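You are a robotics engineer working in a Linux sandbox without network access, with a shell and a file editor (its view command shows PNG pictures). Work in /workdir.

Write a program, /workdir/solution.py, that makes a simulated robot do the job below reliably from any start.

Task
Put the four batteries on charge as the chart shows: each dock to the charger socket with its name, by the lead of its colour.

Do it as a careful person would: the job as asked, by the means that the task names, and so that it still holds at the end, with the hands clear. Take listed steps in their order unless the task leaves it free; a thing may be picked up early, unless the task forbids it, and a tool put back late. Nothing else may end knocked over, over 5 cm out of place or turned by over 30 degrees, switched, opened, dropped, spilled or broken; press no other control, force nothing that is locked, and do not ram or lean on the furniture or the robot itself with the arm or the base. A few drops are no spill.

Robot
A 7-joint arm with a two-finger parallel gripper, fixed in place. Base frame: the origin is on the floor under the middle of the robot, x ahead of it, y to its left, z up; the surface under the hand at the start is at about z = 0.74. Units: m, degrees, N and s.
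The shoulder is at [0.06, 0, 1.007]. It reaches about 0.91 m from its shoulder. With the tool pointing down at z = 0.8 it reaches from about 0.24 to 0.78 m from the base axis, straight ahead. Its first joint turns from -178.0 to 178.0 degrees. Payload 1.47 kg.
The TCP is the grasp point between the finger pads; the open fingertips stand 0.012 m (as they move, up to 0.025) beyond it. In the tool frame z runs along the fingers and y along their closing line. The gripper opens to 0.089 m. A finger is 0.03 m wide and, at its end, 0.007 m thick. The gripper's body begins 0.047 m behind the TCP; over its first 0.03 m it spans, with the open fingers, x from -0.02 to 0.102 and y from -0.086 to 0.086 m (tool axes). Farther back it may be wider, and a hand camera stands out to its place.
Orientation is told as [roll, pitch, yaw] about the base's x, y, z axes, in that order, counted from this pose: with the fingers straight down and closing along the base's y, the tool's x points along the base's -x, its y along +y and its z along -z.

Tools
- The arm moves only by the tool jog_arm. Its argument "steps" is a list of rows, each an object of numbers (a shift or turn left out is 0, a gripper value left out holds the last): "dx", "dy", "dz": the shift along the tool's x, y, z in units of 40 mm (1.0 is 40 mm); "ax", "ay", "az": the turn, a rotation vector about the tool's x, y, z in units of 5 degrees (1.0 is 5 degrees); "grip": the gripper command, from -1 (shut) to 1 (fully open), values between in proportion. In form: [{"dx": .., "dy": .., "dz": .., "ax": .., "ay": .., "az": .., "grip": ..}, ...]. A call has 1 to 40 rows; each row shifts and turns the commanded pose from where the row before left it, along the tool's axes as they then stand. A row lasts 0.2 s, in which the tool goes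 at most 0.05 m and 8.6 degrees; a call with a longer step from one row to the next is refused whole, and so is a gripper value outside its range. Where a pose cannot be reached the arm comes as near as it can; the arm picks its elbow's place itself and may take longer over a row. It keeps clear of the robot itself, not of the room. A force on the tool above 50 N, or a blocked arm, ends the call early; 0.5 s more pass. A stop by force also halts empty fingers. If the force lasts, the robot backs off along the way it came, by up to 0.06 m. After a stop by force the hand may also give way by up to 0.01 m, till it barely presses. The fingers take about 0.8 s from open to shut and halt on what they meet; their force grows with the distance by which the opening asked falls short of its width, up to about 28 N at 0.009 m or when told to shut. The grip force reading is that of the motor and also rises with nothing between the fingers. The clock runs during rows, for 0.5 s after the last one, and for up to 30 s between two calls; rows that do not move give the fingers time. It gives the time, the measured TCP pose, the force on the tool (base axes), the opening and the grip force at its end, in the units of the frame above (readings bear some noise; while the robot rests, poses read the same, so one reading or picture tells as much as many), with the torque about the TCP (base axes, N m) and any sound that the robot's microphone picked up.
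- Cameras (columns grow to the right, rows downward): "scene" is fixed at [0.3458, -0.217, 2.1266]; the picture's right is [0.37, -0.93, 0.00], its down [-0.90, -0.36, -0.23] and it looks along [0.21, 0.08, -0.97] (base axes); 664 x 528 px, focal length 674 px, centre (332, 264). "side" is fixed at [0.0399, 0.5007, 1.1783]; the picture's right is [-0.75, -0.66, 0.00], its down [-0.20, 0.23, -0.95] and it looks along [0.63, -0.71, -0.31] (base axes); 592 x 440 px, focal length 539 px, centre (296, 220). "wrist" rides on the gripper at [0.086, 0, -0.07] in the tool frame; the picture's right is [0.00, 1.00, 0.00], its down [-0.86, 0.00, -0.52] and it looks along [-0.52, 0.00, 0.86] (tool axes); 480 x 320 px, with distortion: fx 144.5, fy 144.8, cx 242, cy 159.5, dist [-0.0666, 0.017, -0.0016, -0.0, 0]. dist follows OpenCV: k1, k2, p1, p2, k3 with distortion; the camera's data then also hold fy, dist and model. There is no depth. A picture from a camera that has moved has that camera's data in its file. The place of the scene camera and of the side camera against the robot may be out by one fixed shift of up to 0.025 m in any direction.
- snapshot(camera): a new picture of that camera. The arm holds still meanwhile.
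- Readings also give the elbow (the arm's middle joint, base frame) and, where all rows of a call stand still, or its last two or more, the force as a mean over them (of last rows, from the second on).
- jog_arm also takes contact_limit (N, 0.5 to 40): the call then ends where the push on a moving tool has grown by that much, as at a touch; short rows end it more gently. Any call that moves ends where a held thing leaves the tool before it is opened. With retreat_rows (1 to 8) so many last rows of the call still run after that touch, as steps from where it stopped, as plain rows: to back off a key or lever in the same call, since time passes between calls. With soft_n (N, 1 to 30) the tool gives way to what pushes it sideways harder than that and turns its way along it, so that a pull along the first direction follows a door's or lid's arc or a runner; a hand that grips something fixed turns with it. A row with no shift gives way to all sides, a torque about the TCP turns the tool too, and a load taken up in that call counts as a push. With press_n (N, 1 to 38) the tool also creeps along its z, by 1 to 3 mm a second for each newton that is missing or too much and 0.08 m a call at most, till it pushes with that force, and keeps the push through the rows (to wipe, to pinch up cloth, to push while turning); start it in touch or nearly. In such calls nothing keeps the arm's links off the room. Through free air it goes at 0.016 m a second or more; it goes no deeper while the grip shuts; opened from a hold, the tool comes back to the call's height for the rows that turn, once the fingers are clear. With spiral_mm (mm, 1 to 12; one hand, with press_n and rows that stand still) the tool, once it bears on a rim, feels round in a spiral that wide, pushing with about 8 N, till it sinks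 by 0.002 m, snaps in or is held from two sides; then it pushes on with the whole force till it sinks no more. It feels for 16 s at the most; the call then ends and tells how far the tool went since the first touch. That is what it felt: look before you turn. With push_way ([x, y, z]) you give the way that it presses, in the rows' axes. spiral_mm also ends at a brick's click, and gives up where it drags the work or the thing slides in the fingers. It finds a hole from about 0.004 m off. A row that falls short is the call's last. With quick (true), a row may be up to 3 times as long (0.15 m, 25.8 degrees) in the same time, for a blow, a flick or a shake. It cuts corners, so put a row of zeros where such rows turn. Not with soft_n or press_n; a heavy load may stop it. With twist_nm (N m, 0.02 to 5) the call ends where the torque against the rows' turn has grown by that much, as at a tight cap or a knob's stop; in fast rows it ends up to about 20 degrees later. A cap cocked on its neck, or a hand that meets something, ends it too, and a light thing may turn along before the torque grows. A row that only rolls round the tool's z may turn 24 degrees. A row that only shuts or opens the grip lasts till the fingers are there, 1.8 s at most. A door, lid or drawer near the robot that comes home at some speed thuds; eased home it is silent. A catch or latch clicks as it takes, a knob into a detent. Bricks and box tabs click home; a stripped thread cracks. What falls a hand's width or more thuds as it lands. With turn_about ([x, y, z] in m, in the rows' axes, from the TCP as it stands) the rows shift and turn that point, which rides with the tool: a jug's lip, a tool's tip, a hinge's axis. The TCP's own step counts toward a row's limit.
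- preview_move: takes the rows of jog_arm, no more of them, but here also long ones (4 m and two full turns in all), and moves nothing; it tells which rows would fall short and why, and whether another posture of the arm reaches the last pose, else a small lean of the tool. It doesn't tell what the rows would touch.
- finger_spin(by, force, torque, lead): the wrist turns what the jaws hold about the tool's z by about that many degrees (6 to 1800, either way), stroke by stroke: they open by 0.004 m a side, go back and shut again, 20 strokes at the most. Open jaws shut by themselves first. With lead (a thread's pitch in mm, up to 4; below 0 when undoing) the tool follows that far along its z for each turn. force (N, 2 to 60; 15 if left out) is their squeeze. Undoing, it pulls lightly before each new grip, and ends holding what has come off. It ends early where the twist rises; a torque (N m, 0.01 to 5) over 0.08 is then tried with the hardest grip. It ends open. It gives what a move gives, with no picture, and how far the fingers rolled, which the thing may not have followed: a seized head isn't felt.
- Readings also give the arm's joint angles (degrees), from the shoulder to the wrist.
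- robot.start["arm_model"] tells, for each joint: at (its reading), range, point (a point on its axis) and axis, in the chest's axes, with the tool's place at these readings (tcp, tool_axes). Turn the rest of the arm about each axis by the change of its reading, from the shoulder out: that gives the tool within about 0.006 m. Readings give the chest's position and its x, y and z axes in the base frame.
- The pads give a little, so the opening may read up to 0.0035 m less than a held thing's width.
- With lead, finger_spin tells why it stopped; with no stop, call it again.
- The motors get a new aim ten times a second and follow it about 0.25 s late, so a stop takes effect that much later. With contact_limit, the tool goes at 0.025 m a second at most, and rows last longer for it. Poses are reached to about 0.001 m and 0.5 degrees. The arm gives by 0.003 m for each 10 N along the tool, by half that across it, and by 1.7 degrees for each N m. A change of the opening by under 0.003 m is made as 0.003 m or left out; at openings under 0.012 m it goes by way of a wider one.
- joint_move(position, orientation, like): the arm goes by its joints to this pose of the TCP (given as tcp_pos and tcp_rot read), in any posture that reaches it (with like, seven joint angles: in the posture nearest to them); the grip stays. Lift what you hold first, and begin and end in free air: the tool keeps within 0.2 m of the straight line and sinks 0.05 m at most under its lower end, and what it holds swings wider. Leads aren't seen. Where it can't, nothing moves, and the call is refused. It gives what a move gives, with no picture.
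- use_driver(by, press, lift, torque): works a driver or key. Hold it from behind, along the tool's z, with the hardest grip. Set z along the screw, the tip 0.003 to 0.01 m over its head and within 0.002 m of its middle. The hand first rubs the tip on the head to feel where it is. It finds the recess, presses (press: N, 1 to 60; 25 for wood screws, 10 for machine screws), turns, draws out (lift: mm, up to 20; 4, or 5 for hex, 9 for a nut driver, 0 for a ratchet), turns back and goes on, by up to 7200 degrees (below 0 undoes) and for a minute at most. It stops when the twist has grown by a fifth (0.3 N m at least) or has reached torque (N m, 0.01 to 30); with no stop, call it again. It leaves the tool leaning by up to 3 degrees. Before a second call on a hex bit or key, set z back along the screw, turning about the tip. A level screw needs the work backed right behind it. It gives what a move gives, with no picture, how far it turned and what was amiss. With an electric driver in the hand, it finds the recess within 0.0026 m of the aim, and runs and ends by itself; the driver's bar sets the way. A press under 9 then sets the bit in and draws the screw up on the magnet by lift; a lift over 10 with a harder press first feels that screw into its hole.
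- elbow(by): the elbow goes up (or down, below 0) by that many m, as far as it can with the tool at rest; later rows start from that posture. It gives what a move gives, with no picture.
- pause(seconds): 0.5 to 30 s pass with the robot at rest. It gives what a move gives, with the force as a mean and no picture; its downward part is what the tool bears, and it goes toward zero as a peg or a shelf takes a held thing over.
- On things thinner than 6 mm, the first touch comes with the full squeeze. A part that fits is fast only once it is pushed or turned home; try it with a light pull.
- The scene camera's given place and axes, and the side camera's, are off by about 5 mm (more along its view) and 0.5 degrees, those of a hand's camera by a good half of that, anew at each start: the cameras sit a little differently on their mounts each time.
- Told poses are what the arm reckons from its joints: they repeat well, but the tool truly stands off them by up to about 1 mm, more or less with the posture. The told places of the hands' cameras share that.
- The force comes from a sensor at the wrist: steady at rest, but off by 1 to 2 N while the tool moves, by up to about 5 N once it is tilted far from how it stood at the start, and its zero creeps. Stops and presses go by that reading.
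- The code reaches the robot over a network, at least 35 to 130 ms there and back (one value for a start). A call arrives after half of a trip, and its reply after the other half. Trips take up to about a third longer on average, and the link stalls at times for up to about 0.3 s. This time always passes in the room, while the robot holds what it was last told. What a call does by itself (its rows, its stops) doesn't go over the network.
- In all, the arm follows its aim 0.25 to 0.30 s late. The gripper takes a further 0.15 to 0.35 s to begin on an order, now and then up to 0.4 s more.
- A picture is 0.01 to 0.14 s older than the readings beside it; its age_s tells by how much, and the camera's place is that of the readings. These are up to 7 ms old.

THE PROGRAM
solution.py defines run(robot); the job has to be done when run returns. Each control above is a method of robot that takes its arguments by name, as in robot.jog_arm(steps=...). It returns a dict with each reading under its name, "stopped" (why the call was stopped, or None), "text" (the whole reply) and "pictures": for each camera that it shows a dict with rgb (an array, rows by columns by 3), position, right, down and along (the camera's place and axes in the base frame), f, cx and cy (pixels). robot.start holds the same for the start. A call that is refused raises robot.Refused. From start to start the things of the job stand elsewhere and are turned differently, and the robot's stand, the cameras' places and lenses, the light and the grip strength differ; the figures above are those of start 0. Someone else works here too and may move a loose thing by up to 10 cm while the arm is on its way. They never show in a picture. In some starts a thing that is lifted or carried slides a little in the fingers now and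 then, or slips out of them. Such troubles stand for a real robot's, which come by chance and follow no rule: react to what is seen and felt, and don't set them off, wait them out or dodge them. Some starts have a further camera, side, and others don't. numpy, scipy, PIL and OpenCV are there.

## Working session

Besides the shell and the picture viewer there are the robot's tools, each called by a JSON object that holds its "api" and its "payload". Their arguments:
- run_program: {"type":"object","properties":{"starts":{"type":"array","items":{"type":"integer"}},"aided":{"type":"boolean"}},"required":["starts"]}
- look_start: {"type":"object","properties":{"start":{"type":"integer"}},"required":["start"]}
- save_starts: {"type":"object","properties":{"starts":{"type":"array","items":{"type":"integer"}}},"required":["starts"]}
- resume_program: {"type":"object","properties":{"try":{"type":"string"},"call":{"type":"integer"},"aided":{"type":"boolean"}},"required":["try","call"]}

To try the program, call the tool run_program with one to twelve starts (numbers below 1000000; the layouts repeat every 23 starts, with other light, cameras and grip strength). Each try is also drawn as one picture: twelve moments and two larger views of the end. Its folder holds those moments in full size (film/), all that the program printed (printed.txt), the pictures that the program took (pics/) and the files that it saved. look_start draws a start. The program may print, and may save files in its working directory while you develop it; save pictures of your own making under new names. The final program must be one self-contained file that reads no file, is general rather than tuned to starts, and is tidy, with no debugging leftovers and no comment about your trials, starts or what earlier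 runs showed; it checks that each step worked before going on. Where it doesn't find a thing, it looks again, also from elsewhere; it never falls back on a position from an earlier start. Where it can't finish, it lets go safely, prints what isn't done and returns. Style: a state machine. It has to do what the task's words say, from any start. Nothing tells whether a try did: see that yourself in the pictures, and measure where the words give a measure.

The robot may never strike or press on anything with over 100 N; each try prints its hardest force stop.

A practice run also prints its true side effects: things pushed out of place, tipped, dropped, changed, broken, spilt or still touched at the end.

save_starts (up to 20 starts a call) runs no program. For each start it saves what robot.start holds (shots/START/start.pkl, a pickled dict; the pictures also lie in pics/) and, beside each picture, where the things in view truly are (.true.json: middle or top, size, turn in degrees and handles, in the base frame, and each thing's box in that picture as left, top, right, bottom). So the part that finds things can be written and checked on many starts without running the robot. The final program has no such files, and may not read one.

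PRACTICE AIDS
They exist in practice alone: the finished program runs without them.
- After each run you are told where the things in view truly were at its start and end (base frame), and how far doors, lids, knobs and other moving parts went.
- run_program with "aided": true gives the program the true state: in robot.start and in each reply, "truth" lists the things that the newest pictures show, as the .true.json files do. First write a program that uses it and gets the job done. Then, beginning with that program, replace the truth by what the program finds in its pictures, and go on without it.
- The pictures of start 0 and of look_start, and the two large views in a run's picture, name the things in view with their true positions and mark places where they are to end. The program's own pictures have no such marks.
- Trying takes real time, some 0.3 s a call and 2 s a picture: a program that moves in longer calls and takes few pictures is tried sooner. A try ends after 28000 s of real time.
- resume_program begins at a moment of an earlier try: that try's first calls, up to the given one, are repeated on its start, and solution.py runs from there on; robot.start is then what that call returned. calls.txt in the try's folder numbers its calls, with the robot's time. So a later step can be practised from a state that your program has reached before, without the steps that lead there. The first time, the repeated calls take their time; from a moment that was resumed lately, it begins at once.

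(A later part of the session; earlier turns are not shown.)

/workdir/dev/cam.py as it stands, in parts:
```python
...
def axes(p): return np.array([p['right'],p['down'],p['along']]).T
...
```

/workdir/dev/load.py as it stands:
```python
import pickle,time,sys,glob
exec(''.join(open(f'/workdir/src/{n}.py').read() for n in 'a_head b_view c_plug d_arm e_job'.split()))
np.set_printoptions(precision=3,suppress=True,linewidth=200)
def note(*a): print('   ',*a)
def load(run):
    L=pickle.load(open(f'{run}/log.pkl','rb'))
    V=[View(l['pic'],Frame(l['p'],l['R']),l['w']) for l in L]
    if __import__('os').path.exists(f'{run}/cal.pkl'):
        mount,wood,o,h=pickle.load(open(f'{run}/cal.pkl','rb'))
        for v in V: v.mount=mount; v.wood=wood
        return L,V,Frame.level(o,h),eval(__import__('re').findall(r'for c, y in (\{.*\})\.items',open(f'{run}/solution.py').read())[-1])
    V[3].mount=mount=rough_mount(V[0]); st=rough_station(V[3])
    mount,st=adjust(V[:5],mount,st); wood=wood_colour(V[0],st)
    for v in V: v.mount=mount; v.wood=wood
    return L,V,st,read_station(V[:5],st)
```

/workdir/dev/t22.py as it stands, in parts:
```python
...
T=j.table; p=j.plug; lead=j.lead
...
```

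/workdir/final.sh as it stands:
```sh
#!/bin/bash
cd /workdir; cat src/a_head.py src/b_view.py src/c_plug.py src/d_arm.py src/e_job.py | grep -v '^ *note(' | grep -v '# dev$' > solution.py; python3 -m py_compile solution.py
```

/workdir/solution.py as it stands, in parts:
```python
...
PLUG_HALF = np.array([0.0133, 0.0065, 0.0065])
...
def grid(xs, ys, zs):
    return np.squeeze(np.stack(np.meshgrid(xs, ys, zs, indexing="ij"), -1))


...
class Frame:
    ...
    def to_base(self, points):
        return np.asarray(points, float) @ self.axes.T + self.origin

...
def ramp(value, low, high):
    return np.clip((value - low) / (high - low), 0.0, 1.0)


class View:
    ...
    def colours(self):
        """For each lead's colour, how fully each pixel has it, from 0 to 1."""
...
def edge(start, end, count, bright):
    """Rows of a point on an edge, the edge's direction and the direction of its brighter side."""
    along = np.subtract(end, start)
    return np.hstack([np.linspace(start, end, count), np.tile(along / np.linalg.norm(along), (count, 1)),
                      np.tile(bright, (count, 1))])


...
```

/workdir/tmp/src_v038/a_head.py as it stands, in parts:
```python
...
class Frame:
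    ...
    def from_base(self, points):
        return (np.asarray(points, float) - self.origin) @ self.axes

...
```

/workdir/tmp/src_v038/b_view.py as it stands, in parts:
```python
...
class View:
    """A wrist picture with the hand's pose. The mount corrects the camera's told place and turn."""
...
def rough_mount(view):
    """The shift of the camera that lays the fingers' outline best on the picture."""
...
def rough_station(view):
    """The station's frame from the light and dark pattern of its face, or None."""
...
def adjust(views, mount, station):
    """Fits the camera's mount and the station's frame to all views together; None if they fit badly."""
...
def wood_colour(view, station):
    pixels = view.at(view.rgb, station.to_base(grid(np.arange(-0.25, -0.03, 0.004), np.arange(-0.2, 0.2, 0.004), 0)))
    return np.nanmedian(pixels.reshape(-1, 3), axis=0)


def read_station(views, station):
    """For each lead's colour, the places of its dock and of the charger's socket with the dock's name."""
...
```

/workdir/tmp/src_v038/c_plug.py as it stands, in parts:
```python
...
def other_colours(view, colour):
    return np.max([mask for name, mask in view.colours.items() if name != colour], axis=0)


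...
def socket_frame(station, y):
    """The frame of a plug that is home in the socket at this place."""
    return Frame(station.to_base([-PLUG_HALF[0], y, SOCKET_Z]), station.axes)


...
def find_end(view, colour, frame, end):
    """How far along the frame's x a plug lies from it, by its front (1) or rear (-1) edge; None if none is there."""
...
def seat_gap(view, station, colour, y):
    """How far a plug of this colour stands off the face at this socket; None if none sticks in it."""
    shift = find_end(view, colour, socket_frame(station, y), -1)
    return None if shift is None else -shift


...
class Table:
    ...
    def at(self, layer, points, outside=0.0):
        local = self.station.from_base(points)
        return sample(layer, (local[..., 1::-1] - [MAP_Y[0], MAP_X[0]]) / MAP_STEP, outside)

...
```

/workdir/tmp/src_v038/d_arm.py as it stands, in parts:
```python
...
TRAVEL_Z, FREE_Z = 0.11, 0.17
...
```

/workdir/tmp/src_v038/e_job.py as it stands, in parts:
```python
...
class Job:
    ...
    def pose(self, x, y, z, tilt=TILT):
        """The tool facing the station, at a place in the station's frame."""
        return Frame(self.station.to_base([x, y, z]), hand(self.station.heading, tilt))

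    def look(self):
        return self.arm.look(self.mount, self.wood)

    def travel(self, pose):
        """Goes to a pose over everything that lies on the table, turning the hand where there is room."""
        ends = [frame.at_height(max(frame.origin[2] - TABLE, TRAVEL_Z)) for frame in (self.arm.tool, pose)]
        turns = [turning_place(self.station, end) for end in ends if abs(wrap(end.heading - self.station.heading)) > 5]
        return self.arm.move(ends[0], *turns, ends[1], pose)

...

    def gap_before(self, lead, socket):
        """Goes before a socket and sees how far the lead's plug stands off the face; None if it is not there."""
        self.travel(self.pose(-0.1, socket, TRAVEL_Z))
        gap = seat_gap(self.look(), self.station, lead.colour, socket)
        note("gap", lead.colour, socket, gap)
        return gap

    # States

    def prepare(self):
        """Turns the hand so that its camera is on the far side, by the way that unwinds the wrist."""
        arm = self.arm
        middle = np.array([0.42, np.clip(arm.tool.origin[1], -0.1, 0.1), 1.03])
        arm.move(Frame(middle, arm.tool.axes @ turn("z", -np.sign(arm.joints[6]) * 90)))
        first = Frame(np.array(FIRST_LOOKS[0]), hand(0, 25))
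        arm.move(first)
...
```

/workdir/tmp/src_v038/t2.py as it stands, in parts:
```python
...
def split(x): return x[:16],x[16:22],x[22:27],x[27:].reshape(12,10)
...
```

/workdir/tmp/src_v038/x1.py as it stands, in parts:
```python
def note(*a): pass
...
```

```bash
cd /workdir && python3 - <<'E'
import cv2,glob,numpy as np
fs=sorted(glob.glob('runs/039_start5018/pics/*_wrist.png'))
ims=[]
for f in fs[-4:]:
    im=cv2.imread(f); ims.append(cv2.resize(im[0:200,80:400],None,fx=2,fy=2,interpolation=cv2.INTER_CUBIC))
cv2.imwrite('tmp/e5018.png',np.vstack([np.hstack(ims[:2]),np.hstack(ims[2:])]))
print(fs[-4:])
E
cat dev/replay.py
```

```text
['runs/039_start5018/pics/679_wrist.png', 'runs/039_start5018/pics/682_wrist.png', 'runs/039_start5018/pics/684_wrist.png', 'runs/039_start5018/pics/686_wrist.png']
# replay.py RUN call [call..]: re-plans from the survey that ended at that call (seated plugs from the notes)
exec(open('/workdir/dev/load.py').read())
import re
run=sys.argv[1]; L,V,st,W=load(run)
for call in map(int,sys.argv[2:]):
    class R: start=dict(tcp_pos=[0,0,0],tcp_rot=[0,0,0],width=0,contact_force=[0,0,0],text='',stopped=None,**{'joint angles':[0]*7})
    j=Job(R); j.station=st; j.leads=[Lead(c,st,sorted(y)) for c,y in W.items()]
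    n=0
    for l in open(run+'/notes.txt'):
        m=re.match(r'#(\d+)',l)
        if m: n=int(m.group(1))
        m=re.match(r'push (\w+) (\S+) home',l)
        if m and n<call: [x for x in j.leads if x.colour==m.group(1)][0].seated.add(float(m.group(2)))
    for x in j.leads: x.misses=int(__import__('os').environ.get('MISS',0))
    last=max(i for i,l in enumerate(L) if l['n']<=call and 'survey' in l['tag']); first=last
    while 'survey' in L[first-1]['tag'] and L[first]['n']-L[first-1]['n']<=2: first-=1
    it=iter(V[first:]); j.look=lambda: next(it); j.travel=lambda p: True; j.arm.settle=lambda p: None
    print('==',call); t=time.time(); s=j.survey()
    while s.__name__ in('choose','approach'): s=s()
    print('   ->',s.__name__,round(time.time()-t,1),'s'); T=j.transfer
    if s.__name__=='relocate': print('     ',j.lead.colour,st.from_base(T.grip.pose.origin),round(T.grip.pose.heading),'clutter',round(T.grip.clutter),'opening',T.grip.opening,'top',round(T.path[0].origin[2]-TABLE,2),'->',st.from_base(T.path[-1].origin),round(T.path[-1].heading))
```

View /workdir/tmp/e5018.png

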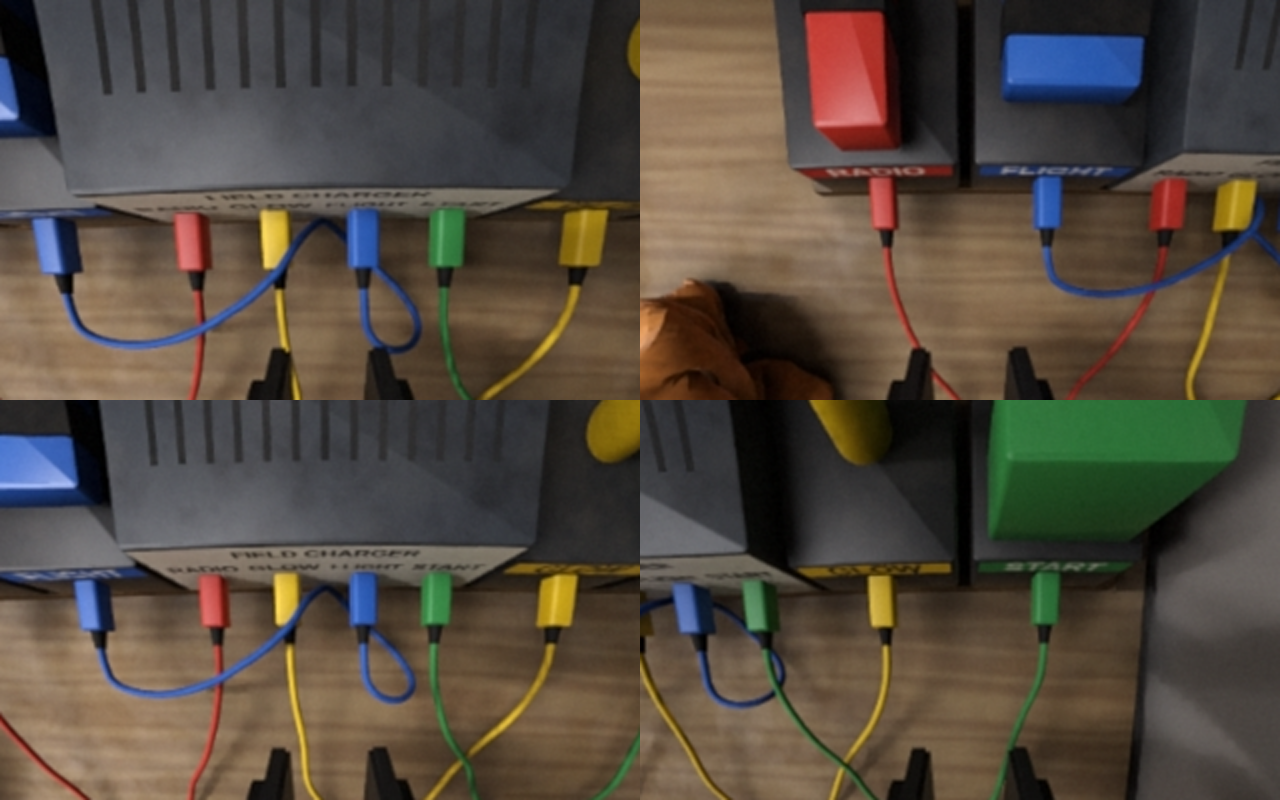

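```bash
cd /workdir && cat src/c_plug.py | sed -n 1,200p; cat dev/load.py; cat dev/base.py
```

```text
# ------------------------------------------------------------------------------------------- plugs

@dataclass
class Plug:
    colour: str
    frame: Frame
    match: float

    @property
    def sure(self):
        """Whether this is a plug, and not merely some piece of its lead."""
        return self.match > 0.64

    @property
    def reversed(self):
        return Plug(self.colour, self.frame.reversed, self.match)

    def distance(self, other):
        return np.linalg.norm(self.frame.origin - other.frame.origin)


def other_colours(view, colour):
    return np.max([mask for name, mask in view.colours.items() if name != colour], axis=0)


def outline(view, frame, pixels):
    """How fully a plug's body in this frame would cover each of the pixels."""
    points = view.project(frame.to_base(corners(PLUG_HALF)))
    hull = points[cv2.convexHull(points.astype(np.float32), returnPoints=False)[:, 0]]
    sides = np.roll(hull, -1, axis=0) - hull
    normals = sides[:, ::-1] * [1, -1] / (np.linalg.norm(sides, axis=1, keepdims=True) + 1e-9)
    distance = (pixels @ normals.T - (hull * normals).sum(axis=1)).max(axis=1)
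    return 1 / (1 + np.exp(np.clip(distance / 0.45, -30, 30)))


def sleeve_light(view, frame):
    """How bright it is, against the table, where this frame's plug would have its black sleeve."""
    points = frame.to_base(grid(np.linspace(-0.021, -0.016, 4), [-0.001, 0.001], 0.002))
    return view.at(view.value, points, 255).mean() / view.wood.max()


def tail_score(view, mask, frame):
    """How much there is of a sleeve and of a cable behind this frame's plug."""
    ray = grid(np.linspace(-0.006, -0.022, 6), 0, -0.002)
    cable = max(view.at(mask, frame.to_base(ray @ turn("z", angle).T - [SLEEVE_END, 0, 0]), 0).mean()
                for angle in range(-40, 41, 8))
    return min(2 * cable, 1.0) - 1.5 * min(sleeve_light(view, frame), 1.0)


def fit_plugs(view, colour, mask, point):
    """The plug that lies on the table near this point, or two side by side. What another lead covers does not count."""
    rows, columns = np.nonzero(view.cover(point + corners(np.array([0.022, 0.022, 0.007])), 1))
    pixels, seen = np.stack([columns, rows], -1), mask[rows, columns]
    weights = 1 - 0.9 * cv2.dilate(other_colours(view, colour), np.ones((3, 3)))[rows, columns]

    def frames(x):
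        return [Frame.level([*place, point[2]], heading) for *place, heading in np.reshape(x, (-1, 3))]

    def residuals(x):
        return weights * (np.max([outline(view, frame, pixels) for frame in frames(x)], axis=0) - seen)

    def judged(frame):
        covered = outline(view, frame, pixels)
        match = (weights * covered * seen).sum() / max((np.sqrt(weights) * covered ** 2).sum(), 1e-6)
        frame = max(frame, frame.reversed, key=lambda way: tail_score(view, mask, way))
        return Plug(colour, frame, float(match - 0.2 * ramp(sleeve_light(view, frame), 0.4, 1.1)))

    def fits(starts):
        best = sorted(starts, key=lambda x: (residuals(x) ** 2).sum())[:3]
        return [least_squares(residuals, x, x_scale=[0.001, 0.001, 5] * (len(x) // 3), max_nfev=20) for x in best]

    single = min(fits([*point[:2], heading] for heading in range(0, 180, 15)), key=lambda fit: fit.cost)
    plug = judged(frames(single.x)[0])
    area = outline(view, plug.frame, pixels).sum()
    if plug.sure and seen.sum() > 1.6 * area:
        around = point + grid(np.arange(-0.02, 0.021, 0.002), np.arange(-0.02, 0.021, 0.002), 0)
        shares = view.at(mask, around, 0)
        middle = np.tensordot(shares, around, 2) / shares.sum()
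        starts = (np.ravel([[*Frame.level(middle, heading).to_base([0, y, 0])[:2], heading] for y in (-0.0075, 0.0075)])
                  for heading in range(0, 180, 15))
        ways = sorted(starts, key=lambda x: -sum(tail_score(view, mask, judged(frame).frame) for frame in frames(x)))
        double = min(fits(ways[:4]), key=lambda fit: fit.cost)
        pair = distinct([judged(frame) for frame in frames(double.x)])
        if double.cost < 0.5 * single.cost and len(pair) == 2 and pair[1].match > 0.85:
            return pair
    return [plug]


def socket_frame(station, y):
    """The frame of a plug that is home in the socket at this place."""
    return Frame(station.to_base([-PLUG_HALF[0], y, SOCKET_Z]), station.axes)


def station_cover(view, station, taken):
    """The pixels that show the station or the plugs in the sockets at the places taken."""
    mask = np.zeros(view.value.shape, bool)
    ends = np.linspace(-STATION_HALF, STATION_HALF, 13)
    for span in zip(ends, ends[1:]):
        mask |= view.cover(station.to_base([[x, y, z] for x, z in STATION_PROFILE for y in span]))
    for y in taken:
        mask |= view.cover(socket_frame(station, y).to_base(corners(PLUG_HALF + [0.005, 0.002, 0.002])), 1)
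    return mask


def find_plugs(view, station, colour, taken):
    """The places in the view that look most like loose plugs of one colour, the best first."""
    mask = view.colours[colour] * ~station_cover(view, station, taken)
    places = station.to_base(grid(MAP_X, MAP_Y, PLUG_HALF[2]))
    disc = cv2.getStructuringElement(cv2.MORPH_ELLIPSE, (9, 9)).astype(np.float32)
    own, others = (cv2.filter2D(view.at(image, places, 0), -1, disc / disc.sum())
                   for image in (mask, other_colours(view, colour)))
    fullness = own / (1 - np.minimum(others, 0.4))
    plugs = []
    while len(plugs) < 5 and fullness.max() > 0.25:
        peak = places[fullness > 0.97 * fullness.max()][0]
        for plug in fit_plugs(view, colour, mask, peak):
            plugs.append(plug)
            fullness[(np.abs(plug.frame.from_base(places)) < PLUG_HALF + 0.005).all(axis=-1)] = 0
        fullness[np.linalg.norm(places - peak, axis=-1) < 0.005] = 0
    return distinct(plugs)


def distinct(plugs):
    """The best matching of every group of plugs that overlap, the best first."""
    kept = []
    for plug in sorted(plugs, key=lambda plug: -plug.match):
        if all((np.abs(other.frame.from_base(plug.frame.origin)) > [0.022, 0.011, 1]).any() for other in kept):
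            kept.append(plug)
    return kept


def find_end(view, colour, frame, end):
    """How far along the frame's x a plug lies from it, by its front (1) or rear (-1) edge; None if none is there."""
    shifts = np.arange(-0.011, 0.0081 + 0.003 * (end > 0), 0.0002)
    strip = grid(end * PLUG_HALF[0] + shifts, np.linspace(-0.004, 0.004, 5), PLUG_HALF[2])
    offsets = grid(end * np.arange(0.0003, 0.003, 0.0006), 0, 0)[:, None, None]
    coloured = ramp(view.colours[colour], 0.03, 0.15)

    def mean(image, side):
        return view.at(image, frame.to_base(strip + side * offsets), 0).mean(axis=(0, 2))

    best = (mean(coloured * view.value, -1) - mean(coloured * view.value, 1)).argmax()
    return float(shifts[best]) if mean(coloured, -1)[best] > 0.7 and 0 < best < len(shifts) - 1 else None


def seat_gap(view, station, colour, y):
    """How far a plug of this colour stands off the face at this socket; None if none sticks in it."""
    shift = find_end(view, colour, socket_frame(station, y), -1)
    return None if shift is None else -shift


# ------------------------------------------------------------------------------------------- table

@dataclass
class CablePoint:
    frame: Frame
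    length: float
    shown: bool


class Table:
    """What several views show of the table, as maps in the station's frame.

    The colours come from the nearest view, the glimpses from any view. What only one view shows in a place is raised.
    """

    def __init__(self, views, station, taken):
        self.station = station
        self.cells = grid(MAP_X, MAP_Y, 0.002)
        places = station.to_base(self.cells)
        pixels = [view.project(places) for view in views]
        merits = [(sample((view.hidden | station_cover(view, station, taken)).astype(np.float32), uv, 1) < 0.01)
                  / np.linalg.norm(places - view.camera.origin, axis=-1) for view, uv in zip(views, pixels)]
        best, self.shown = np.argmax(merits, axis=0), np.max(merits, axis=0) > 0

        def layers(images):
            return np.array([sample(image, uv, 0) * (merit > 0) for image, uv, merit in zip(images, pixels, merits)])

        def mosaic(images):
            return np.take_along_axis(layers(images), best[None], 0)[0]

        self.colours = {colour: mosaic([view.colours[colour] for view in views]) for colour in COLOURS}
        self.glimpses, self.raised = {}, {}
        for colour in COLOURS:
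            ranked = np.sort(layers([view.colours[colour] for view in views]), axis=0)
            lone = (cv2.dilate(ranked[-2], np.ones((3, 3))) < 0.1) & (np.count_nonzero(merits, axis=0) > 1)
            self.glimpses[colour], self.raised[colour] = ranked[-1], ranked[-1] * lone
        self.clutter = np.where(self.shown, mosaic([view.clutter for view in views]), np.float32(0.5))
        self.heights = self._heights(*(mosaic([view.chroma[k] for view in views]) for k in (0, 1)), taken)

    def _heights(self, red, blue, taken):
        """The heights of what the hand must keep clear of: bulky things, the station, its plugs and the walls."""
        plain = np.max(list(self.colours.values()), axis=0) < 0.2
        disc = cv2.getStructuringElement(cv2.MORPH_ELLIPSE, (17, 17))
        bulky = cv2.morphologyEx(((np.hypot(red, blue) > 0.3) & (red > 0) & plain).astype(np.uint8),
                                 cv2.MORPH_OPEN, disc)
        heights = np.minimum(1.5 * MAP_STEP * cv2.distanceTransform(bulky, cv2.DIST_L2, 3), 0.12) - (bulky == 0)
        x, y = self.cells[..., 0], np.abs(self.cells[..., 1])
        board = y < STATION_HALF + 0.01
        heights[board & (x > -BOARD_LIP - 0.002)] = 0.016
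import pickle,time,sys,glob
exec(''.join(open(f'/workdir/src/{n}.py').read() for n in 'a_head b_view c_plug d_arm e_job'.split()))
np.set_printoptions(precision=3,suppress=True,linewidth=200)
def note(*a): print('   ',*a)
def load(run):
    L=pickle.load(open(f'{run}/log.pkl','rb'))
    V=[View(l['pic'],Frame(l['p'],l['R']),l['w']) for l in L]
    if __import__('os').path.exists(f'{run}/cal.pkl'):
        mount,wood,o,h=pickle.load(open(f'{run}/cal.pkl','rb'))
        for v in V: v.mount=mount; v.wood=wood
        return L,V,Frame.level(o,h),eval(__import__('re').findall(r'for c, y in (\{.*\})\.items',open(f'{run}/solution.py').read())[-1])
    V[3].mount=mount=rough_mount(V[0]); st=rough_station(V[3])
    mount,st=adjust(V[:5],mount,st); wood=wood_colour(V[0],st)
    for v in V: v.mount=mount; v.wood=wood
    return L,V,st,read_station(V[:5],st)
import pickle
import numpy as np, cv2
from scipy.spatial.transform import Rotation as Ro
R0=np.diag([-1.,1,-1])
def rot(axis,deg): return Ro.from_euler(axis,deg,degrees=True).as_matrix()
def hand(heading,tilt,flip=True,roll=0):
    R=rot('z',heading)@rot('x',roll)@rot('y',-tilt)@R0
    return R@rot('z',180) if flip else R
def rpy(R): return Ro.from_matrix(R@R0.T).as_euler('xyz',degrees=True).tolist()
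class Arm:
    def __init__(s,robot):
        s.robot=robot; s.log=[]; s.take(robot.start); s.grip=1.0
    def take(s,r):
        s.r=r; s.p=np.array(r['tcp_pos']); s.R=rot('xyz',r['tcp_rot'])@R0; return r
    def rows(s,p0,R0_,p,R,step=0.04,turn=7):
        rv=Ro.from_matrix(R0_.T@R).as_rotvec()
        n=int(max(1,np.ceil(np.linalg.norm(p-p0)/step),np.ceil(np.degrees(np.linalg.norm(rv))/turn)))
        out=[]
        for i in range(n):
            Ri=R0_@Ro.from_rotvec(rv*i/n).as_matrix()
            d=Ri.T@(p-p0)/n/0.04; a=np.degrees(rv)/n/5
            out.append(dict(dx=float(d[0]),dy=float(d[1]),dz=float(d[2]),ax=float(a[0]),ay=float(a[1]),az=float(a[2]),grip=s.grip))
        return out
    def go(s,p,R=None,step=0.04,still=0,**kw):
        R=s.R if R is None else R
        rows=s.rows(s.p,s.R,np.array(p,float),R,step)+[dict(grip=s.grip)]*still
        for i in range(0,len(rows),40):
            r=s.take(s.robot.jog_arm(steps=rows[i:i+40],**kw))
        print('go',np.round(p,4),'->',r['tcp_pos'],r['tcp_rot'],'F',r['contact_force'],'T',r['torque'],'w',r['width'],r['finger_force'],r['joint angles'],'t',r['time'],r['stopped'],list(r.get('pictures',{})))
        return r
    def jaws(s,w):
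        s.grip=float(np.clip(2*w/0.089-1,-1,1))
        r=s.take(s.robot.jog_arm(steps=[dict(grip=s.grip)]*2))
        print('jaws',w,r['width'],r['finger_force'],r['time'],r['contact_force'])
        return r
    def snap(s,cam='wrist',tag=''):
        r=s.robot.snapshot(camera=cam)
        s.log.append(dict(tag=tag,cam=cam,pic=r['pictures'][cam],p=s.p.copy(),R=s.R.copy(),w=s.r['width'],q=s.r['joint angles'],truth=r.get('truth')))
        return r
    def save(s): pickle.dump(s.log,open('log.pkl','wb'))
```

```bash
cd /workdir && cat src/a_head.py; cat src/z_dev.py; head -30 runs/039_start5018/calls.txt | cut -c1-200; tail -130 runs/039_start5018/calls.txt | cut -c1-120 | tail -30; ls runs/039_start5018/pics | head -20
```

```text
"""Connects each battery dock to the charger socket of its name, by the lead of its colour.

All seeing is done with the wrist camera. Lengths are in metres, angles in degrees, forces in newtons.
The station's frame has its origin on the table under the middle of the charger's face, with x into
the face, y to the left and z up. A plug's frame has x toward its pin.
"""
from contextlib import suppress
from dataclasses import dataclass, field
from functools import cached_property
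from itertools import chain, islice, product

import cv2
import numpy as np
from scipy import ndimage
from scipy.optimize import least_squares, linear_sum_assignment
from scipy.spatial.transform import Rotation

TABLE = 0.74
COLOURS = ("red", "blue", "yellow", "green")

# The charging station, in its own frame.
DOCKS = np.array([0.217, 0.129, -0.129, -0.217])
PORTS = np.array([0.06, 0.02, -0.02, -0.06])
SOCKET_Z = 0.036
LABEL_HALF, LABEL_FOOT, LABEL_TOP = 0.0375, 0.0434, 0.057
PANEL_HALF, PANEL_FOOT = 0.0833, 0.0139
WORD_HALF, WORD_FOOT, WORD_TOP = 0.0175, 0.0468, 0.0541
STATION_HALF, BOARD_LIP = 0.265, 0.007
STATION_PROFILE = [(-0.002, 0.0), (-0.002, 0.07), (0.02, 0.13), (0.13, 0.13), (0.13, 0.0)]

# A lead: the half sizes of a plug's body, the ends of its pin and sleeve from its middle, the cable.
PLUG_HALF = np.array([0.0133, 0.0065, 0.0065])
PIN_TIP, SLEEVE_END = 0.0228, 0.023
CABLE_LENGTH = 0.28

# The hand, with points on its outline in the tool's frame: fingers, knuckles, body, wrist and camera.
FULL_OPENING, NARROW_OPENING = 0.089, 0.03
FINGER_TIP, FINGER_HALF, FINGER_THICKNESS = 0.0252, 0.015, 0.008
TILT, MAX_HEADING = 20.0, 140.0
HAND_POINTS = np.array([[x, side * y, z] for xs, y, z in [
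    ((-0.015, 0.016), 0.02, 0.024), ((-0.015, 0.016), 0.035, -0.02), ((-0.015, 0.016), 0.056, -0.06),
    ((-0.025, 0.025), 0.05, -0.05), ((-0.038, 0.038), 0.045, -0.15), ((-0.058,), 0.015, -0.09),
    ((-0.058,), 0.015, -0.125), ((-0.06, 0.06), 0.055, -0.22), ((-0.06, 0.06), 0.055, -0.3),
    ((0.09,), 0.014, -0.06), ((0.11,), 0.014, -0.085),
] for x in xs for side in (1, -1)])

# The cells of the table's maps, in the station's frame.
MAP_STEP = 0.0015
MAP_X, MAP_Y = np.arange(-0.45, 0.12, MAP_STEP), np.arange(-0.48, 0.48, MAP_STEP)
WALL_MARGIN = 0.008


def turn(axis, degrees):
    return Rotation.from_euler(axis, degrees, degrees=True).as_matrix()


def hand(heading, tilt=TILT):
    """The tool's axes with the camera on the side of the heading and the fingers leaning that way."""
    return turn("z", heading) @ turn("y", -tilt) @ np.diag([1.0, -1.0, -1.0])


def wrap(degrees):
    return (degrees + 180.0) % 360.0 - 180.0


def bearing(vectors):
    return np.degrees(np.arctan2(vectors[..., 1], vectors[..., 0]))


def corners(half):
    return np.array([[x, y, z] for x in (-1, 1) for y in (-1, 1) for z in (-1, 1)]) * half


def grid(xs, ys, zs):
    return np.squeeze(np.stack(np.meshgrid(xs, ys, zs, indexing="ij"), -1))


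@dataclass
class Frame:
    origin: np.ndarray
    axes: np.ndarray

    @classmethod
    def level(cls, origin, heading):
        return cls(np.array(origin, float), turn("z", heading))

    @property
    def heading(self):
        return float(bearing(self.axes[:, 0]))

    @property
    def reversed(self):
        return Frame(self.origin, self.axes @ turn("z", 180))

    def to_base(self, points):
        return np.asarray(points, float) @ self.axes.T + self.origin

    def from_base(self, points):
        return (np.asarray(points, float) - self.origin) @ self.axes

    def moved(self, shift):
        """This frame shifted along its own axes."""
        return Frame(self.to_base(shift), self.axes)

    def raised(self, height):
        return Frame(self.origin + [0, 0, height], self.axes)

    def at_height(self, height):
        """This frame at a height over the table."""
        return self.raised(TABLE + height - self.origin[2])

    def toward(self, other, share):
        spin = Rotation.from_matrix(self.axes.T @ other.axes).as_rotvec()
        return Frame(self.origin + share * (other.origin - self.origin),
                     self.axes @ Rotation.from_rotvec(share * spin).as_matrix())




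# ---- development wrapper
import pickle as _pk, sys as _sys
_LOG = []; _F = []
def _fmt(a):
    if isinstance(a, (float, np.floating)): return f"{a:.4g}"
    if isinstance(a, dict): return "{" + " ".join(f"{k}:{_fmt(v)}" for k, v in a.items()) + "}"
    if isinstance(a, (list, tuple, set, np.ndarray)): return "[" + " ".join(_fmt(v) for v in a) + "]"
    return str(a)
def note(*a):
    _F.append(" ".join(_fmt(x) for x in a))
class _Proxy:
    def __init__(s, robot): s._r = robot; s.start = robot.start; s.Refused = robot.Refused; s.n = 0; s.last = robot.start
    def __getattr__(s, name):
        def call(**kw):
            f = _sys._getframe(1); names = []
            while f and len(names) < 4: names.append(f.f_code.co_name); f = f.f_back
            r = getattr(s._r, name)(**kw); s.n += 1
            who = "<".join(names[:3])
            if name == "snapshot":
                k = s.last
                _LOG.append(dict(tag=f"{s.n} {names[2]}", cam=kw["camera"], pic=r["pictures"][kw["camera"]], p=np.array(k["tcp_pos"]), R=turn("xyz", k["tcp_rot"]) @ np.diag([-1., 1, -1]), w=k["width"], truth=r.get("truth"), n=s.n))
                note(f"#{s.n} pic {len(_LOG)-1}", who)
            elif "tcp_pos" in r:
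                s.last = r
                heard = [l for l in r["text"].split("\n") if "heard" in l or "first touch" in l]
                note(f"#{s.n}", names[0], f"t{r['time']:.0f}", r["tcp_pos"], r["tcp_rot"], "F", r["contact_force"], "w", r["width"], r["finger_force"], "q", [int(q) for q in r["joint angles"]] + [round(r["elbow"][1], 2)], r["stopped"] or "", *heard)
            return r
        return call
_run = run
def run(robot):
    try:
        _run(_Proxy(robot))
    finally:
        open("notes.txt", "w").write("\n".join(_F) + "\n")
        _pk.dump(_LOG, open("log.pkl", "wb"))
1 3.2 s jog_arm
2 6.5 s jog_arm
3 7.3 s jog_arm
4 8.3 s jog_arm
5 8.3 s snapshot
6 10.7 s jog_arm
7 10.7 s snapshot
8 12.5 s jog_arm
9 13.9 s jog_arm
10 13.9 s snapshot
11 16.1 s jog_arm
12 16.1 s snapshot
13 17.7 s jog_arm
14 17.7 s snapshot
15 21.8 s jog_arm
16 22.8 s joint_move
17 22.9 s snapshot
18 26.5 s jog_arm
19 26.5 s snapshot
20 30.9 s jog_arm
21 30.9 s snapshot
22 35.3 s jog_arm
23 38.1 s jog_arm
24 39.6 s jog_arm
25 41.2 s jog_arm
26 63.7 s jog_arm
27 65.3 s jog_arm
28 66.3 s jog_arm
29 67.7 s jog_arm
30 72.3 s jog_arm
607 1032.1 s jog_arm
608 1032.1 s snapshot
609 1034.8 s jog_arm
610 1034.8 s snapshot
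611 1037.2 s jog_arm
612 1037.3 s snapshot
613 1040.4 s jog_arm
614 1040.5 s snapshot
615 1043.6 s jog_arm
616 1043.7 s snapshot
617 1046.8 s jog_arm
618 1046.9 s snapshot
619 1049.2 s jog_arm
620 1049.2 s snapshot
621 1052.0 s jog_arm
622 1052.0 s snapshot
623 1054.6 s jog_arm
624 1054.7 s snapshot
625 1057.8 s jog_arm
626 1057.8 s snapshot
627 1061.0 s jog_arm
628 1061.0 s snapshot
629 1064.2 s jog_arm
630 1066.4 s jog_arm
631 1066.5 s snapshot
632 1068.6 s jog_arm
633 1068.6 s snapshot
634 1070.8 s jog_arm
635 1070.8 s snapshot
636 1073.2 s jog_arm
000_scene.json
000_scene.png
000_side.json
000_side.png
000_wrist.json
000_wrist.png
006_wrist.json
006_wrist.png
008_wrist.json
008_wrist.png
012_wrist.json
012_wrist.png
014_wrist.json
014_wrist.png
017_wrist.json
017_wrist.png
021_wrist.json
021_wrist.png
023_wrist.json
023_wrist.png
```

```bash
cd /workdir && cat runs/039_start5018/pics/686_wrist.json; cat runs/039_start5018/pics/006_wrist.json; sed -n 1,130p src/b_view.py; grep -n "def look" -A14 src/d_arm.py
```

```text
{"position": [0.6707, -0.2637, 0.9429], "right": [-0.0059, -1.0, -0.0016], "down": [-0.9813, 0.0054, 0.1922], "along": [-0.1921, 0.0027, -0.9813], "f": 144.5, "cx": 242.0, "cy": 159.5, "fy": 144.8, "dist": [-0.0666, 0.017, -0.0016, -0.0, 0], "model": "radial", "age_s": 0.035}{"position": [0.5469, -0.0013, 1.0598], "right": [0.0015, -1.0, -0.0023], "down": [-0.9942, -0.0017, 0.1082], "along": [-0.1082, 0.0021, -0.9942], "f": 144.5, "cx": 242.0, "cy": 159.5, "fy": 144.8, "dist": [-0.0666, 0.017, -0.0016, -0.0, 0], "model": "radial", "age_s": 0.034}# ---------------------------------------------------------------------------------------- pictures

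def sample(image, pixels, outside=np.nan):
    """The image's values at pixel positions of any shape."""
    flat = pixels.reshape(-1, 2)
    padded = np.zeros((-(-len(flat) // 1000) * 1000, 2), np.float32)
    padded[:len(flat)] = flat
    values = cv2.remap(image, padded.reshape(-1, 1000, 2), None, cv2.INTER_LINEAR,
                       borderMode=cv2.BORDER_CONSTANT, borderValue=(outside,) * 4)
    return values.reshape((-1,) + image.shape[2:])[:len(flat)].reshape(pixels.shape[:-1] + image.shape[2:])


def ramp(value, low, high):
    return np.clip((value - low) / (high - low), 0.0, 1.0)


class View:
    """A wrist picture with the hand's pose. The mount corrects the camera's told place and turn."""

    def __init__(self, picture, tool, opening, mount=None, wood=None):
        self.picture, self.tool, self.opening = picture, tool, opening
        self.mount = np.zeros(6) if mount is None else mount
        self.wood = wood
        self.rgb = picture["rgb"].astype(np.float32)
        self.value = self.rgb.max(axis=2)
        u, _, vt = np.linalg.svd(np.array([picture["right"], picture["down"], picture["along"]]).T)
        self.told = Frame(np.array(picture["position"], float), u @ vt)

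    @property
    def camera(self):
        return Frame(self.told.to_base(self.mount[:3]),
                     self.told.axes @ Rotation.from_rotvec(self.mount[3:]).as_matrix())

    def project(self, points):
        pic, local = self.picture, self.camera.from_base(points)
        depth = np.maximum(local[..., 2], 0.4 * np.hypot(local[..., 0], local[..., 1]) + 1e-6)
        x, y = local[..., 0] / depth, local[..., 1] / depth
        k1, k2, p1, p2, k3 = pic.get("dist", np.zeros(5))
        r = x * x + y * y
        gain = 1 + r * (k1 + r * (k2 + r * k3))
        u = x * gain + 2 * p1 * x * y + p2 * (r + 2 * x * x)
        v = y * gain + 2 * p2 * x * y + p1 * (r + 2 * y * y)
        return np.stack([pic["cx"] - 0.5 + pic["f"] * u, pic["cy"] - 0.5 + pic.get("fy", pic["f"]) * v], -1)

    def at(self, image, points, outside=np.nan):
        return sample(image, self.project(points), outside)

    def cover(self, points, grow=0):
        """The mask of the pixels that the convex hull of the points hides."""
        mask = np.zeros(self.value.shape, np.uint8)
        cv2.fillConvexPoly(mask, cv2.convexHull(np.round(self.project(points)).astype(np.int32).reshape(-1, 2)), 1)
        return cv2.dilate(mask, np.ones((2 * grow + 1,) * 2, np.uint8)) > 0

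    @cached_property
    def chroma(self):
        """Log ratios of red and of blue to green, zero on the table's wood whatever the light."""
        logs = np.log((cv2.GaussianBlur(self.rgb, (0, 0), 0.6) + 6) / (self.wood + 6))
        return logs[..., 0] - logs[..., 1], logs[..., 2] - logs[..., 1]

    @cached_property
    def colours(self):
        """For each lead's colour, how fully each pixel has it, from 0 to 1."""
        red, blue = self.chroma
        lit = ramp(self.value / self.wood.max(), 0.15, 0.3)
        masks = {"red": ramp(red + 0.6 * blue, 0.2, 0.65) * ramp(red, 0.05, 0.2) * ramp(blue + 0.3 * red, 0, 0.1),
                 "blue": ramp(blue - 0.5 * red, 0.45, 0.8) * ramp(blue, 0.3, 0.5),
                 "yellow": (ramp(-blue - 1.5 * red, 0.18, 0.7)
                            * ramp(-0.35 * blue - abs(red - 0.12 * blue), -0.06, 0.02)),
                 "green": ramp(-red, 0.15, 0.52) * ramp(-0.3 * red - blue, -0.05, 0.1)}
        return {name: (mask * lit).astype(np.float32) for name, mask in masks.items()}

    @cached_property
    def clutter(self):
        """How unlike the bare table each pixel is, by its hue or its darkness, from 0 to 1."""
        dark = 1 - ramp(self.value / self.wood.max(), 0.2, 0.35)
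        return np.maximum(ramp(np.hypot(*self.chroma), 0.25, 0.45), dark).astype(np.float32)

    @cached_property
    def hidden(self):
        """The pixels that show the hand itself."""
        inner = self.opening / 2
        sections = [(0.025, inner, inner + 0.008), (0.0, inner, inner + 0.013),
                    (-0.022, inner - 0.001, inner + 0.022), (-0.058, 0.008, max(0.058, inner + 0.04))]
        mask = self.cover(self.tool.to_base(grid([-0.02, 0.03], [-0.055, 0.055], [-0.047, -0.07])))
        for side in (1, -1):
            for pair in zip(sections, sections[1:]):
                mask |= self.cover(self.tool.to_base([[x, side * y, z] for z, *ys in pair for y in ys
                                                      for x in (-0.015, 0.016)]), 1)
        return mask


# ------------------------------------------------------------------------- the station and the mount

def edge(start, end, count, bright):
    """Rows of a point on an edge, the edge's direction and the direction of its brighter side."""
    along = np.subtract(end, start)
    return np.hstack([np.linspace(start, end, count), np.tile(along / np.linalg.norm(along), (count, 1)),
                      np.tile(bright, (count, 1))])


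def finger_edges(opening):
    """The outline of the dark fingers, in the tool's frame, when fully open or at the narrow opening."""
    tip = 0.0113 if opening > 0.06 else 0.0239
    front, back, inner, outer = 0.0158, -0.0137, opening / 2, opening / 2 + 0.0072
    rows = []
    for s in (1, -1):
        rows += [edge([front, s * (inner + 0.0025), tip], [front, s * (inner + 0.005), tip], 3, [0, 0, 1]),
                 edge([0.01, s * inner, tip], [-0.01, s * inner, tip], 5, [0, -s, 0]),
                 edge([back, s * inner, tip - 0.005], [back, s * inner, tip - 0.028], 5, [0, -s, 0]),
                 edge([front, s * outer, tip - 0.003], [front, s * outer, tip - 0.011], 3, [0, s, 0])]
    return np.vstack(rows)


def face_edges():
    """The outlines of the docks' labels and of the charger's panel, in the station's frame."""
    rows = [edge([0, -0.075, PANEL_FOOT], [0, 0.075, PANEL_FOOT], 6, [0, 0, 1])]
    rows += [edge([0, y - 0.034, LABEL_FOOT], [0, y + 0.034, LABEL_FOOT], 5, [0, 0, 1]) for y in DOCKS]
    for s in (1, -1):
        rows.append(edge([0, s * PANEL_HALF, 0.02], [0, s * PANEL_HALF, 0.06], 4, [0, -s, 0]))
        rows += [edge([0, y, LABEL_FOOT + 0.004], [0, y, LABEL_TOP - 0.004], 2, [0, -s, 0])
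                 for y in DOCKS + s * LABEL_HALF]
    return np.vstack(rows)


def edge_pixels(view, frame, edges):
    """Where edge points are expected in the picture, and their normals toward the brighter side."""
    pixels = view.project(frame.to_base(edges[:, :3]))
    along = view.project(frame.to_base(edges[:, :3] + 1e-4 * edges[:, 3:6])) - pixels
    bright = view.project(frame.to_base(edges[:, :3] + 1e-4 * edges[:, 6:])) - pixels
    normals = along[:, ::-1] * [-1, 1] / (np.linalg.norm(along, axis=1, keepdims=True) + 1e-12)
332:    def look(self, mount=None, wood=None):
333-        return View(self.robot.snapshot(camera="wrist")["pictures"]["wrist"], self.tool, self.opening, mount, wood)
334-
335-
```

```bash
cd /workdir && cat > dev/loadpics.py <<'E'
exec(open('/workdir/dev/load.py').read())
import json,re
from PIL import Image
def loadpics(run):
    ref=pickle.load(open('/workdir/runs/036_start143/log.pkl','rb'))[0]
    v=View(ref['pic'],Frame(ref['p'],ref['R']),0.089)
    cam_p=v.tool.from_base(v.told.origin); cam_R=v.tool.axes.T@v.told.axes
    fs=sorted(glob.glob(run+'/pics/*_wrist.png'),key=lambda f:int(re.findall(r'(\d+)_wrist',f)[0]))[1:]
    V=[]
    for i,f in enumerate(fs):
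        pic=json.load(open(f[:-4]+'.json')); pic['rgb']=np.array(Image.open(f).convert('RGB'))
        v=View(pic,None,0.0888 if i<2 else 0.03); R=v.told.axes@cam_R.T
        v.tool=Frame(v.told.origin-R@cam_p,R); v.name=f.split('/')[-1]; V.append(v)
    V[3].mount=mount=rough_mount(V[0]); st=rough_station(V[3])
    mount,st=adjust(V[:5],mount,st); wood=wood_colour(V[0],st)
    for v in V: v.mount=mount; v.wood=wood
    return V,st,read_station(V[:5],st)
E
cat > dev/t23.py <<'E'
exec(open('/workdir/dev/loadpics.py').read())
V,st,W=loadpics('runs/039_start5018'); print(st.origin,st.heading,W)
for v in V:
    p=st.from_base(v.tool.origin)
    if abs(p[0]+0.1)<0.004 and abs(p[2]-TRAVEL_Z)<0.004:
        print(v.name,p,{(c,round(y,3)):(None if (g:=seat_gap(v,st,c,y)) is None else round(g*1000,1)) for c,ys in W.items() for y in ys if abs(y-p[1])<0.065})
E
python3 dev/t23.py; python3 - <<'E'
import re
L=[l.split() for l in open('/workdir/runs/039_start5018/calls.txt')]
print(len(L))
print(' '.join(f"{l[0]}:{l[1]}{l[3][0] if l[3]!='joint_move' else 'J'}" for l in L[380:470]))
E
```

```text
[ 0.713 -0.092  0.739] -0.04228524890005673 {'red': (np.float64(0.217), np.float64(0.06)), 'blue': (np.float64(0.129), np.float64(-0.02)), 'yellow': (np.float64(-0.129), np.float64(0.02)), 'green': (np.float64(-0.217), np.float64(-0.06))}
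101_wrist.png [-0.1    0.021  0.109] {('red', np.float64(0.06)): None, ('blue', np.float64(-0.02)): None, ('yellow', np.float64(0.02)): 0.2}
140_wrist.png [-0.1   -0.129  0.111] {('yellow', np.float64(-0.129)): -0.2}
197_wrist.png [-0.099 -0.217  0.11 ] {('green', np.float64(-0.217)): -0.6}
258_wrist.png [-0.1   -0.059  0.11 ] {('blue', np.float64(-0.02)): None, ('green', np.float64(-0.06)): -0.2}
292_wrist.png [-0.1    0.217  0.111] {('red', np.float64(0.217)): 0.2}
328_wrist.png [-0.1    0.061  0.111] {('red', np.float64(0.06)): 0.2, ('yellow', np.float64(0.02)): 0.2}
386_wrist.png [-0.1    0.129  0.11 ] {('blue', np.float64(0.129)): -0.0}
421_wrist.png [-0.1  -0.02  0.11] {('blue', np.float64(-0.02)): -0.4, ('yellow', np.float64(0.02)): None, ('green', np.float64(-0.06)): -0.6}
424_wrist.png [-0.099  0.173  0.109] {('red', np.float64(0.217)): 0.4, ('blue', np.float64(0.129)): 0.4}
426_wrist.png [-0.101  0.     0.11 ] {('red', np.float64(0.06)): -0.4, ('blue', np.float64(-0.02)): -0.6, ('yellow', np.float64(0.02)): None, ('green', np.float64(-0.06)): -0.4}
428_wrist.png [-0.1   -0.174  0.111] {('yellow', np.float64(-0.129)): -0.4, ('green', np.float64(-0.217)): -0.8}
430_wrist.png [-0.1    0.021  0.109] {('red', np.float64(0.06)): -0.2, ('blue', np.float64(-0.02)): -0.2, ('yellow', np.float64(0.02)): None}
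443_wrist.png [-0.1   0.02  0.11] {('red', np.float64(0.06)): -0.2, ('blue', np.float64(-0.02)): -0.4, ('yellow', np.float64(0.02)): None}
682_wrist.png [-0.1    0.173  0.109] {('red', np.float64(0.217)): 0.8, ('blue', np.float64(0.129)): 0.6}
684_wrist.png [-0.101 -0.     0.109] {('red', np.float64(0.06)): -0.4, ('blue', np.float64(-0.02)): -0.6, ('yellow', np.float64(0.02)): None, ('green', np.float64(-0.06)): -0.4}
686_wrist.png [-0.101 -0.173  0.109] {('yellow', np.float64(-0.129)): -0.8, ('green', np.float64(-0.217)): -0.6}
636
381:723.4j 382:723.5s 383:725.6j 384:725.6s 385:728.0j 386:728.0s 387:729.8j 388:729.9s 389:732.0j 390:732.1s 391:734.6j 392:734.6s 393:736.9j 394:736.9s 395:740.1j 396:740.2s 397:742.8j 398:742.8s 399:744.6j 400:744.6s 401:746.8j 402:746.9s 403:749.4j 404:749.4s 405:751.6j 406:751.7s 407:754.9j 408:754.9s 409:757.7j 410:757.7s 411:760.6j 412:761.8J 413:761.9s 414:764.0j 415:764.1s 416:766.6j 417:766.6s 418:768.9j 419:768.9s 420:772.0j 421:772.0s 422:774.8j 423:774.9s 424:777.6j 425:777.7s 426:779.9j 427:779.9s 428:782.5j 429:782.6s 430:785.0j 431:785.0s 432:788.0j 433:788.1s 434:791.0j 435:791.1s 436:793.9j 437:793.9s 438:796.1j 439:796.1s 440:798.6j 441:798.6s 442:800.9j 443:800.9s 444:804.1j 445:804.2s 446:807.0j 447:807.1s 448:809.9j 449:809.9s 450:812.1j 451:812.1s 452:814.7j 453:814.7s 454:816.9j 455:817.0s 456:820.0j 457:820.0s 458:822.9j 459:822.9s 460:825.7j 461:825.7s 462:827.9j 463:827.9s 464:830.4j 465:830.4s 466:832.7j 467:832.7s 468:835.7j 469:835.8s 470:838.5j
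```

```bash
cd /workdir && cp solution.py tmp/solution_v039.py && python3 - <<'E'
p='src/c_plug.py'; s=open(p).read()
old=s[s.index('def find_end('):s.index('# ------------------------------------------------------------------------------------------- table')]
new='''def find_end(view, colour, frame, end, may_hide=0.0):
    """How far along the frame's x a plug lies from it, by its front (1) or rear (-1) edge; None if none is there.

    Other leads may hide the given share of that edge.
    """
    shifts = np.arange(-0.011, 0.0081 + 0.003 * (end > 0), 0.0002)
    strip = grid(end * PLUG_HALF[0] + shifts, np.linspace(-0.004, 0.004, 5), PLUG_HALF[2])
    offsets = grid(end * np.arange(0.0003, 0.003, 0.0006), 0, 0)[:, None, None]
    coloured = ramp(view.colours[colour], 0.03, 0.15)
    covered = (1 - coloured) * cv2.dilate(ramp(other_colours(view, colour), 0.3, 0.6), np.ones((3, 3)))

    def mean(image, side):
        return view.at(image, frame.to_base(strip + side * offsets), 0).mean(axis=(0, 2))

    best = (mean(coloured * view.value, -1) - mean(coloured * view.value, 1)).argmax()
    shown = 1 - min(mean(covered, -1)[best], may_hide)
    return float(shifts[best]) if mean(coloured, -1)[best] > 0.7 * shown and 0 < best < len(shifts) - 1 else None


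def seat_gap(view, station, colour, y):
    """How far a plug of this colour stands off the face at this socket; None if none sticks in it."""
    shift = find_end(view, colour, socket_frame(station, y), -1, may_hide=0.5)
    return None if shift is None else -shift


'''
open(p,'w').write(s.replace(old,new))
p='src/e_job.py'; s=open(p).read()
old=s[s.index('    def gap_before('):s.index('    # States')]
new='''    def gap_before(self, lead, socket):
        """How far the lead's plug stands off the face, seen from before the socket or else from its sides, or None."""
        for side in (0, 0.03, -0.03):
            self.travel(self.pose(-0.1, socket + side, TRAVEL_Z))
            gap = seat_gap(self.look(), self.station, lead.colour, socket)
            note("gap", lead.colour, socket, side, gap)
            if gap is not None:
                return gap
        return None

'''
open(p,'w').write(s.replace(old,new))
E
python3 dev/t23.py | sed 's/np.float64//g'
cat > dev/t24.py <<'E'
exec(open('/workdir/dev/loadpics.py').read())
run=sys.argv[1]
V,st,W=loadpics(run); n=0; same=0; out=[]; side=[]
for v in V:
    p=st.from_base(v.tool.origin)
    before=abs(p[0]+0.1)<0.004 and abs(p[2]-TRAVEL_Z)<0.004
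    survey=abs(p[0]+0.19)<0.004 and abs(p[1])<0.004 and abs(p[2]-0.17)<0.004
    if before or survey:
        for c,ys in W.items():
            for y in ys:
                if survey or abs(y-p[1])<0.065:
                    a=find_end(v,c,socket_frame(st,y),-1); b=seat_gap(v,st,c,y); n+=1
                    if (a is None)==(b is None): same+=1
                    else: out.append((v.name,'survey' if survey else 'near',c,float(y),round(b*1000,1)))
print(run,n,same,out if len(out)<8 else (len(out),out[:4]))
E
ls -d runs/038_* runs/039_* | xargs -P 4 -n 1 python3 dev/t24.py 2>&1 | cut -c1-330
```

```text
[ 0.713 -0.092  0.739] -0.04228524890005673 {'red': ((0.217), (0.06)), 'blue': ((0.129), (-0.02)), 'yellow': ((-0.129), (0.02)), 'green': ((-0.217), (-0.06))}
101_wrist.png [-0.1    0.021  0.109] {('red', (0.06)): None, ('blue', (-0.02)): None, ('yellow', (0.02)): 0.2}
140_wrist.png [-0.1   -0.129  0.111] {('yellow', (-0.129)): -0.2}
197_wrist.png [-0.099 -0.217  0.11 ] {('green', (-0.217)): -0.6}
258_wrist.png [-0.1   -0.059  0.11 ] {('blue', (-0.02)): None, ('green', (-0.06)): -0.2}
292_wrist.png [-0.1    0.217  0.111] {('red', (0.217)): 0.2}
328_wrist.png [-0.1    0.061  0.111] {('red', (0.06)): 0.2, ('yellow', (0.02)): 0.2}
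386_wrist.png [-0.1    0.129  0.11 ] {('blue', (0.129)): -0.0}
421_wrist.png [-0.1  -0.02  0.11] {('blue', (-0.02)): -0.4, ('yellow', (0.02)): -3.4, ('green', (-0.06)): -0.6}
424_wrist.png [-0.099  0.173  0.109] {('red', (0.217)): 0.4, ('blue', (0.129)): 0.4}
426_wrist.png [-0.101  0.     0.11 ] {('red', (0.06)): -0.4, ('blue', (-0.02)): -0.6, ('yellow', (0.02)): -3.4, ('green', (-0.06)): -0.4}
428_wrist.png [-0.1   -0.174  0.111] {('yellow', (-0.129)): -0.4, ('green', (-0.217)): -0.8}
430_wrist.png [-0.1    0.021  0.109] {('red', (0.06)): -0.2, ('blue', (-0.02)): -0.2, ('yellow', (0.02)): -1.6}
443_wrist.png [-0.1   0.02  0.11] {('red', (0.06)): -0.2, ('blue', (-0.02)): -0.4, ('yellow', (0.02)): -1.8}
682_wrist.png [-0.1    0.173  0.109] {('red', (0.217)): 0.8, ('blue', (0.129)): 0.6}
684_wrist.png [-0.101 -0.     0.109] {('red', (0.06)): -0.4, ('blue', (-0.02)): -0.6, ('yellow', (0.02)): -2.4, ('green', (-0.06)): -0.4}
686_wrist.png [-0.101 -0.173  0.109] {('yellow', (-0.129)): -0.8, ('green', (-0.217)): -0.6}
runs/038_start5003 134 134 []
runs/038_start5004 118 118 []
runs/038_start5002 118 118 []
runs/038_start5001 126 126 []
runs/038_start5005 110 110 []
runs/038_start5007 118 118 []
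runs/038_start5006 134 134 []
runs/038_start5008 110 110 []
runs/038_start5009 126 126 []
runs/038_start5012 102 102 []
runs/038_start5011 118 118 []
runs/038_start5010 134 134 []
runs/039_start5013 110 110 []
runs/039_start5015 94 94 []
runs/039_start5016 118 118 []
runs/039_start5014 126 126 []
runs/039_start5017 94 94 []
runs/039_start5019 110 110 []
runs/039_start5020 118 118 []
runs/039_start5018 300 278 (22, [('421_wrist.png', 'near', 'yellow', 0.02, -3.4), ('426_wrist.png', 'near', 'yellow', 0.02, -3.4), ('430_wrist.png', 'near', 'yellow', 0.02, -1.6), ('443_wrist.png', 'near', 'yellow', 0.02, -1.8)])
runs/039_start5021 110 110 []
runs/039_start5022 118 118 []
runs/039_start5023 110 110 []
```

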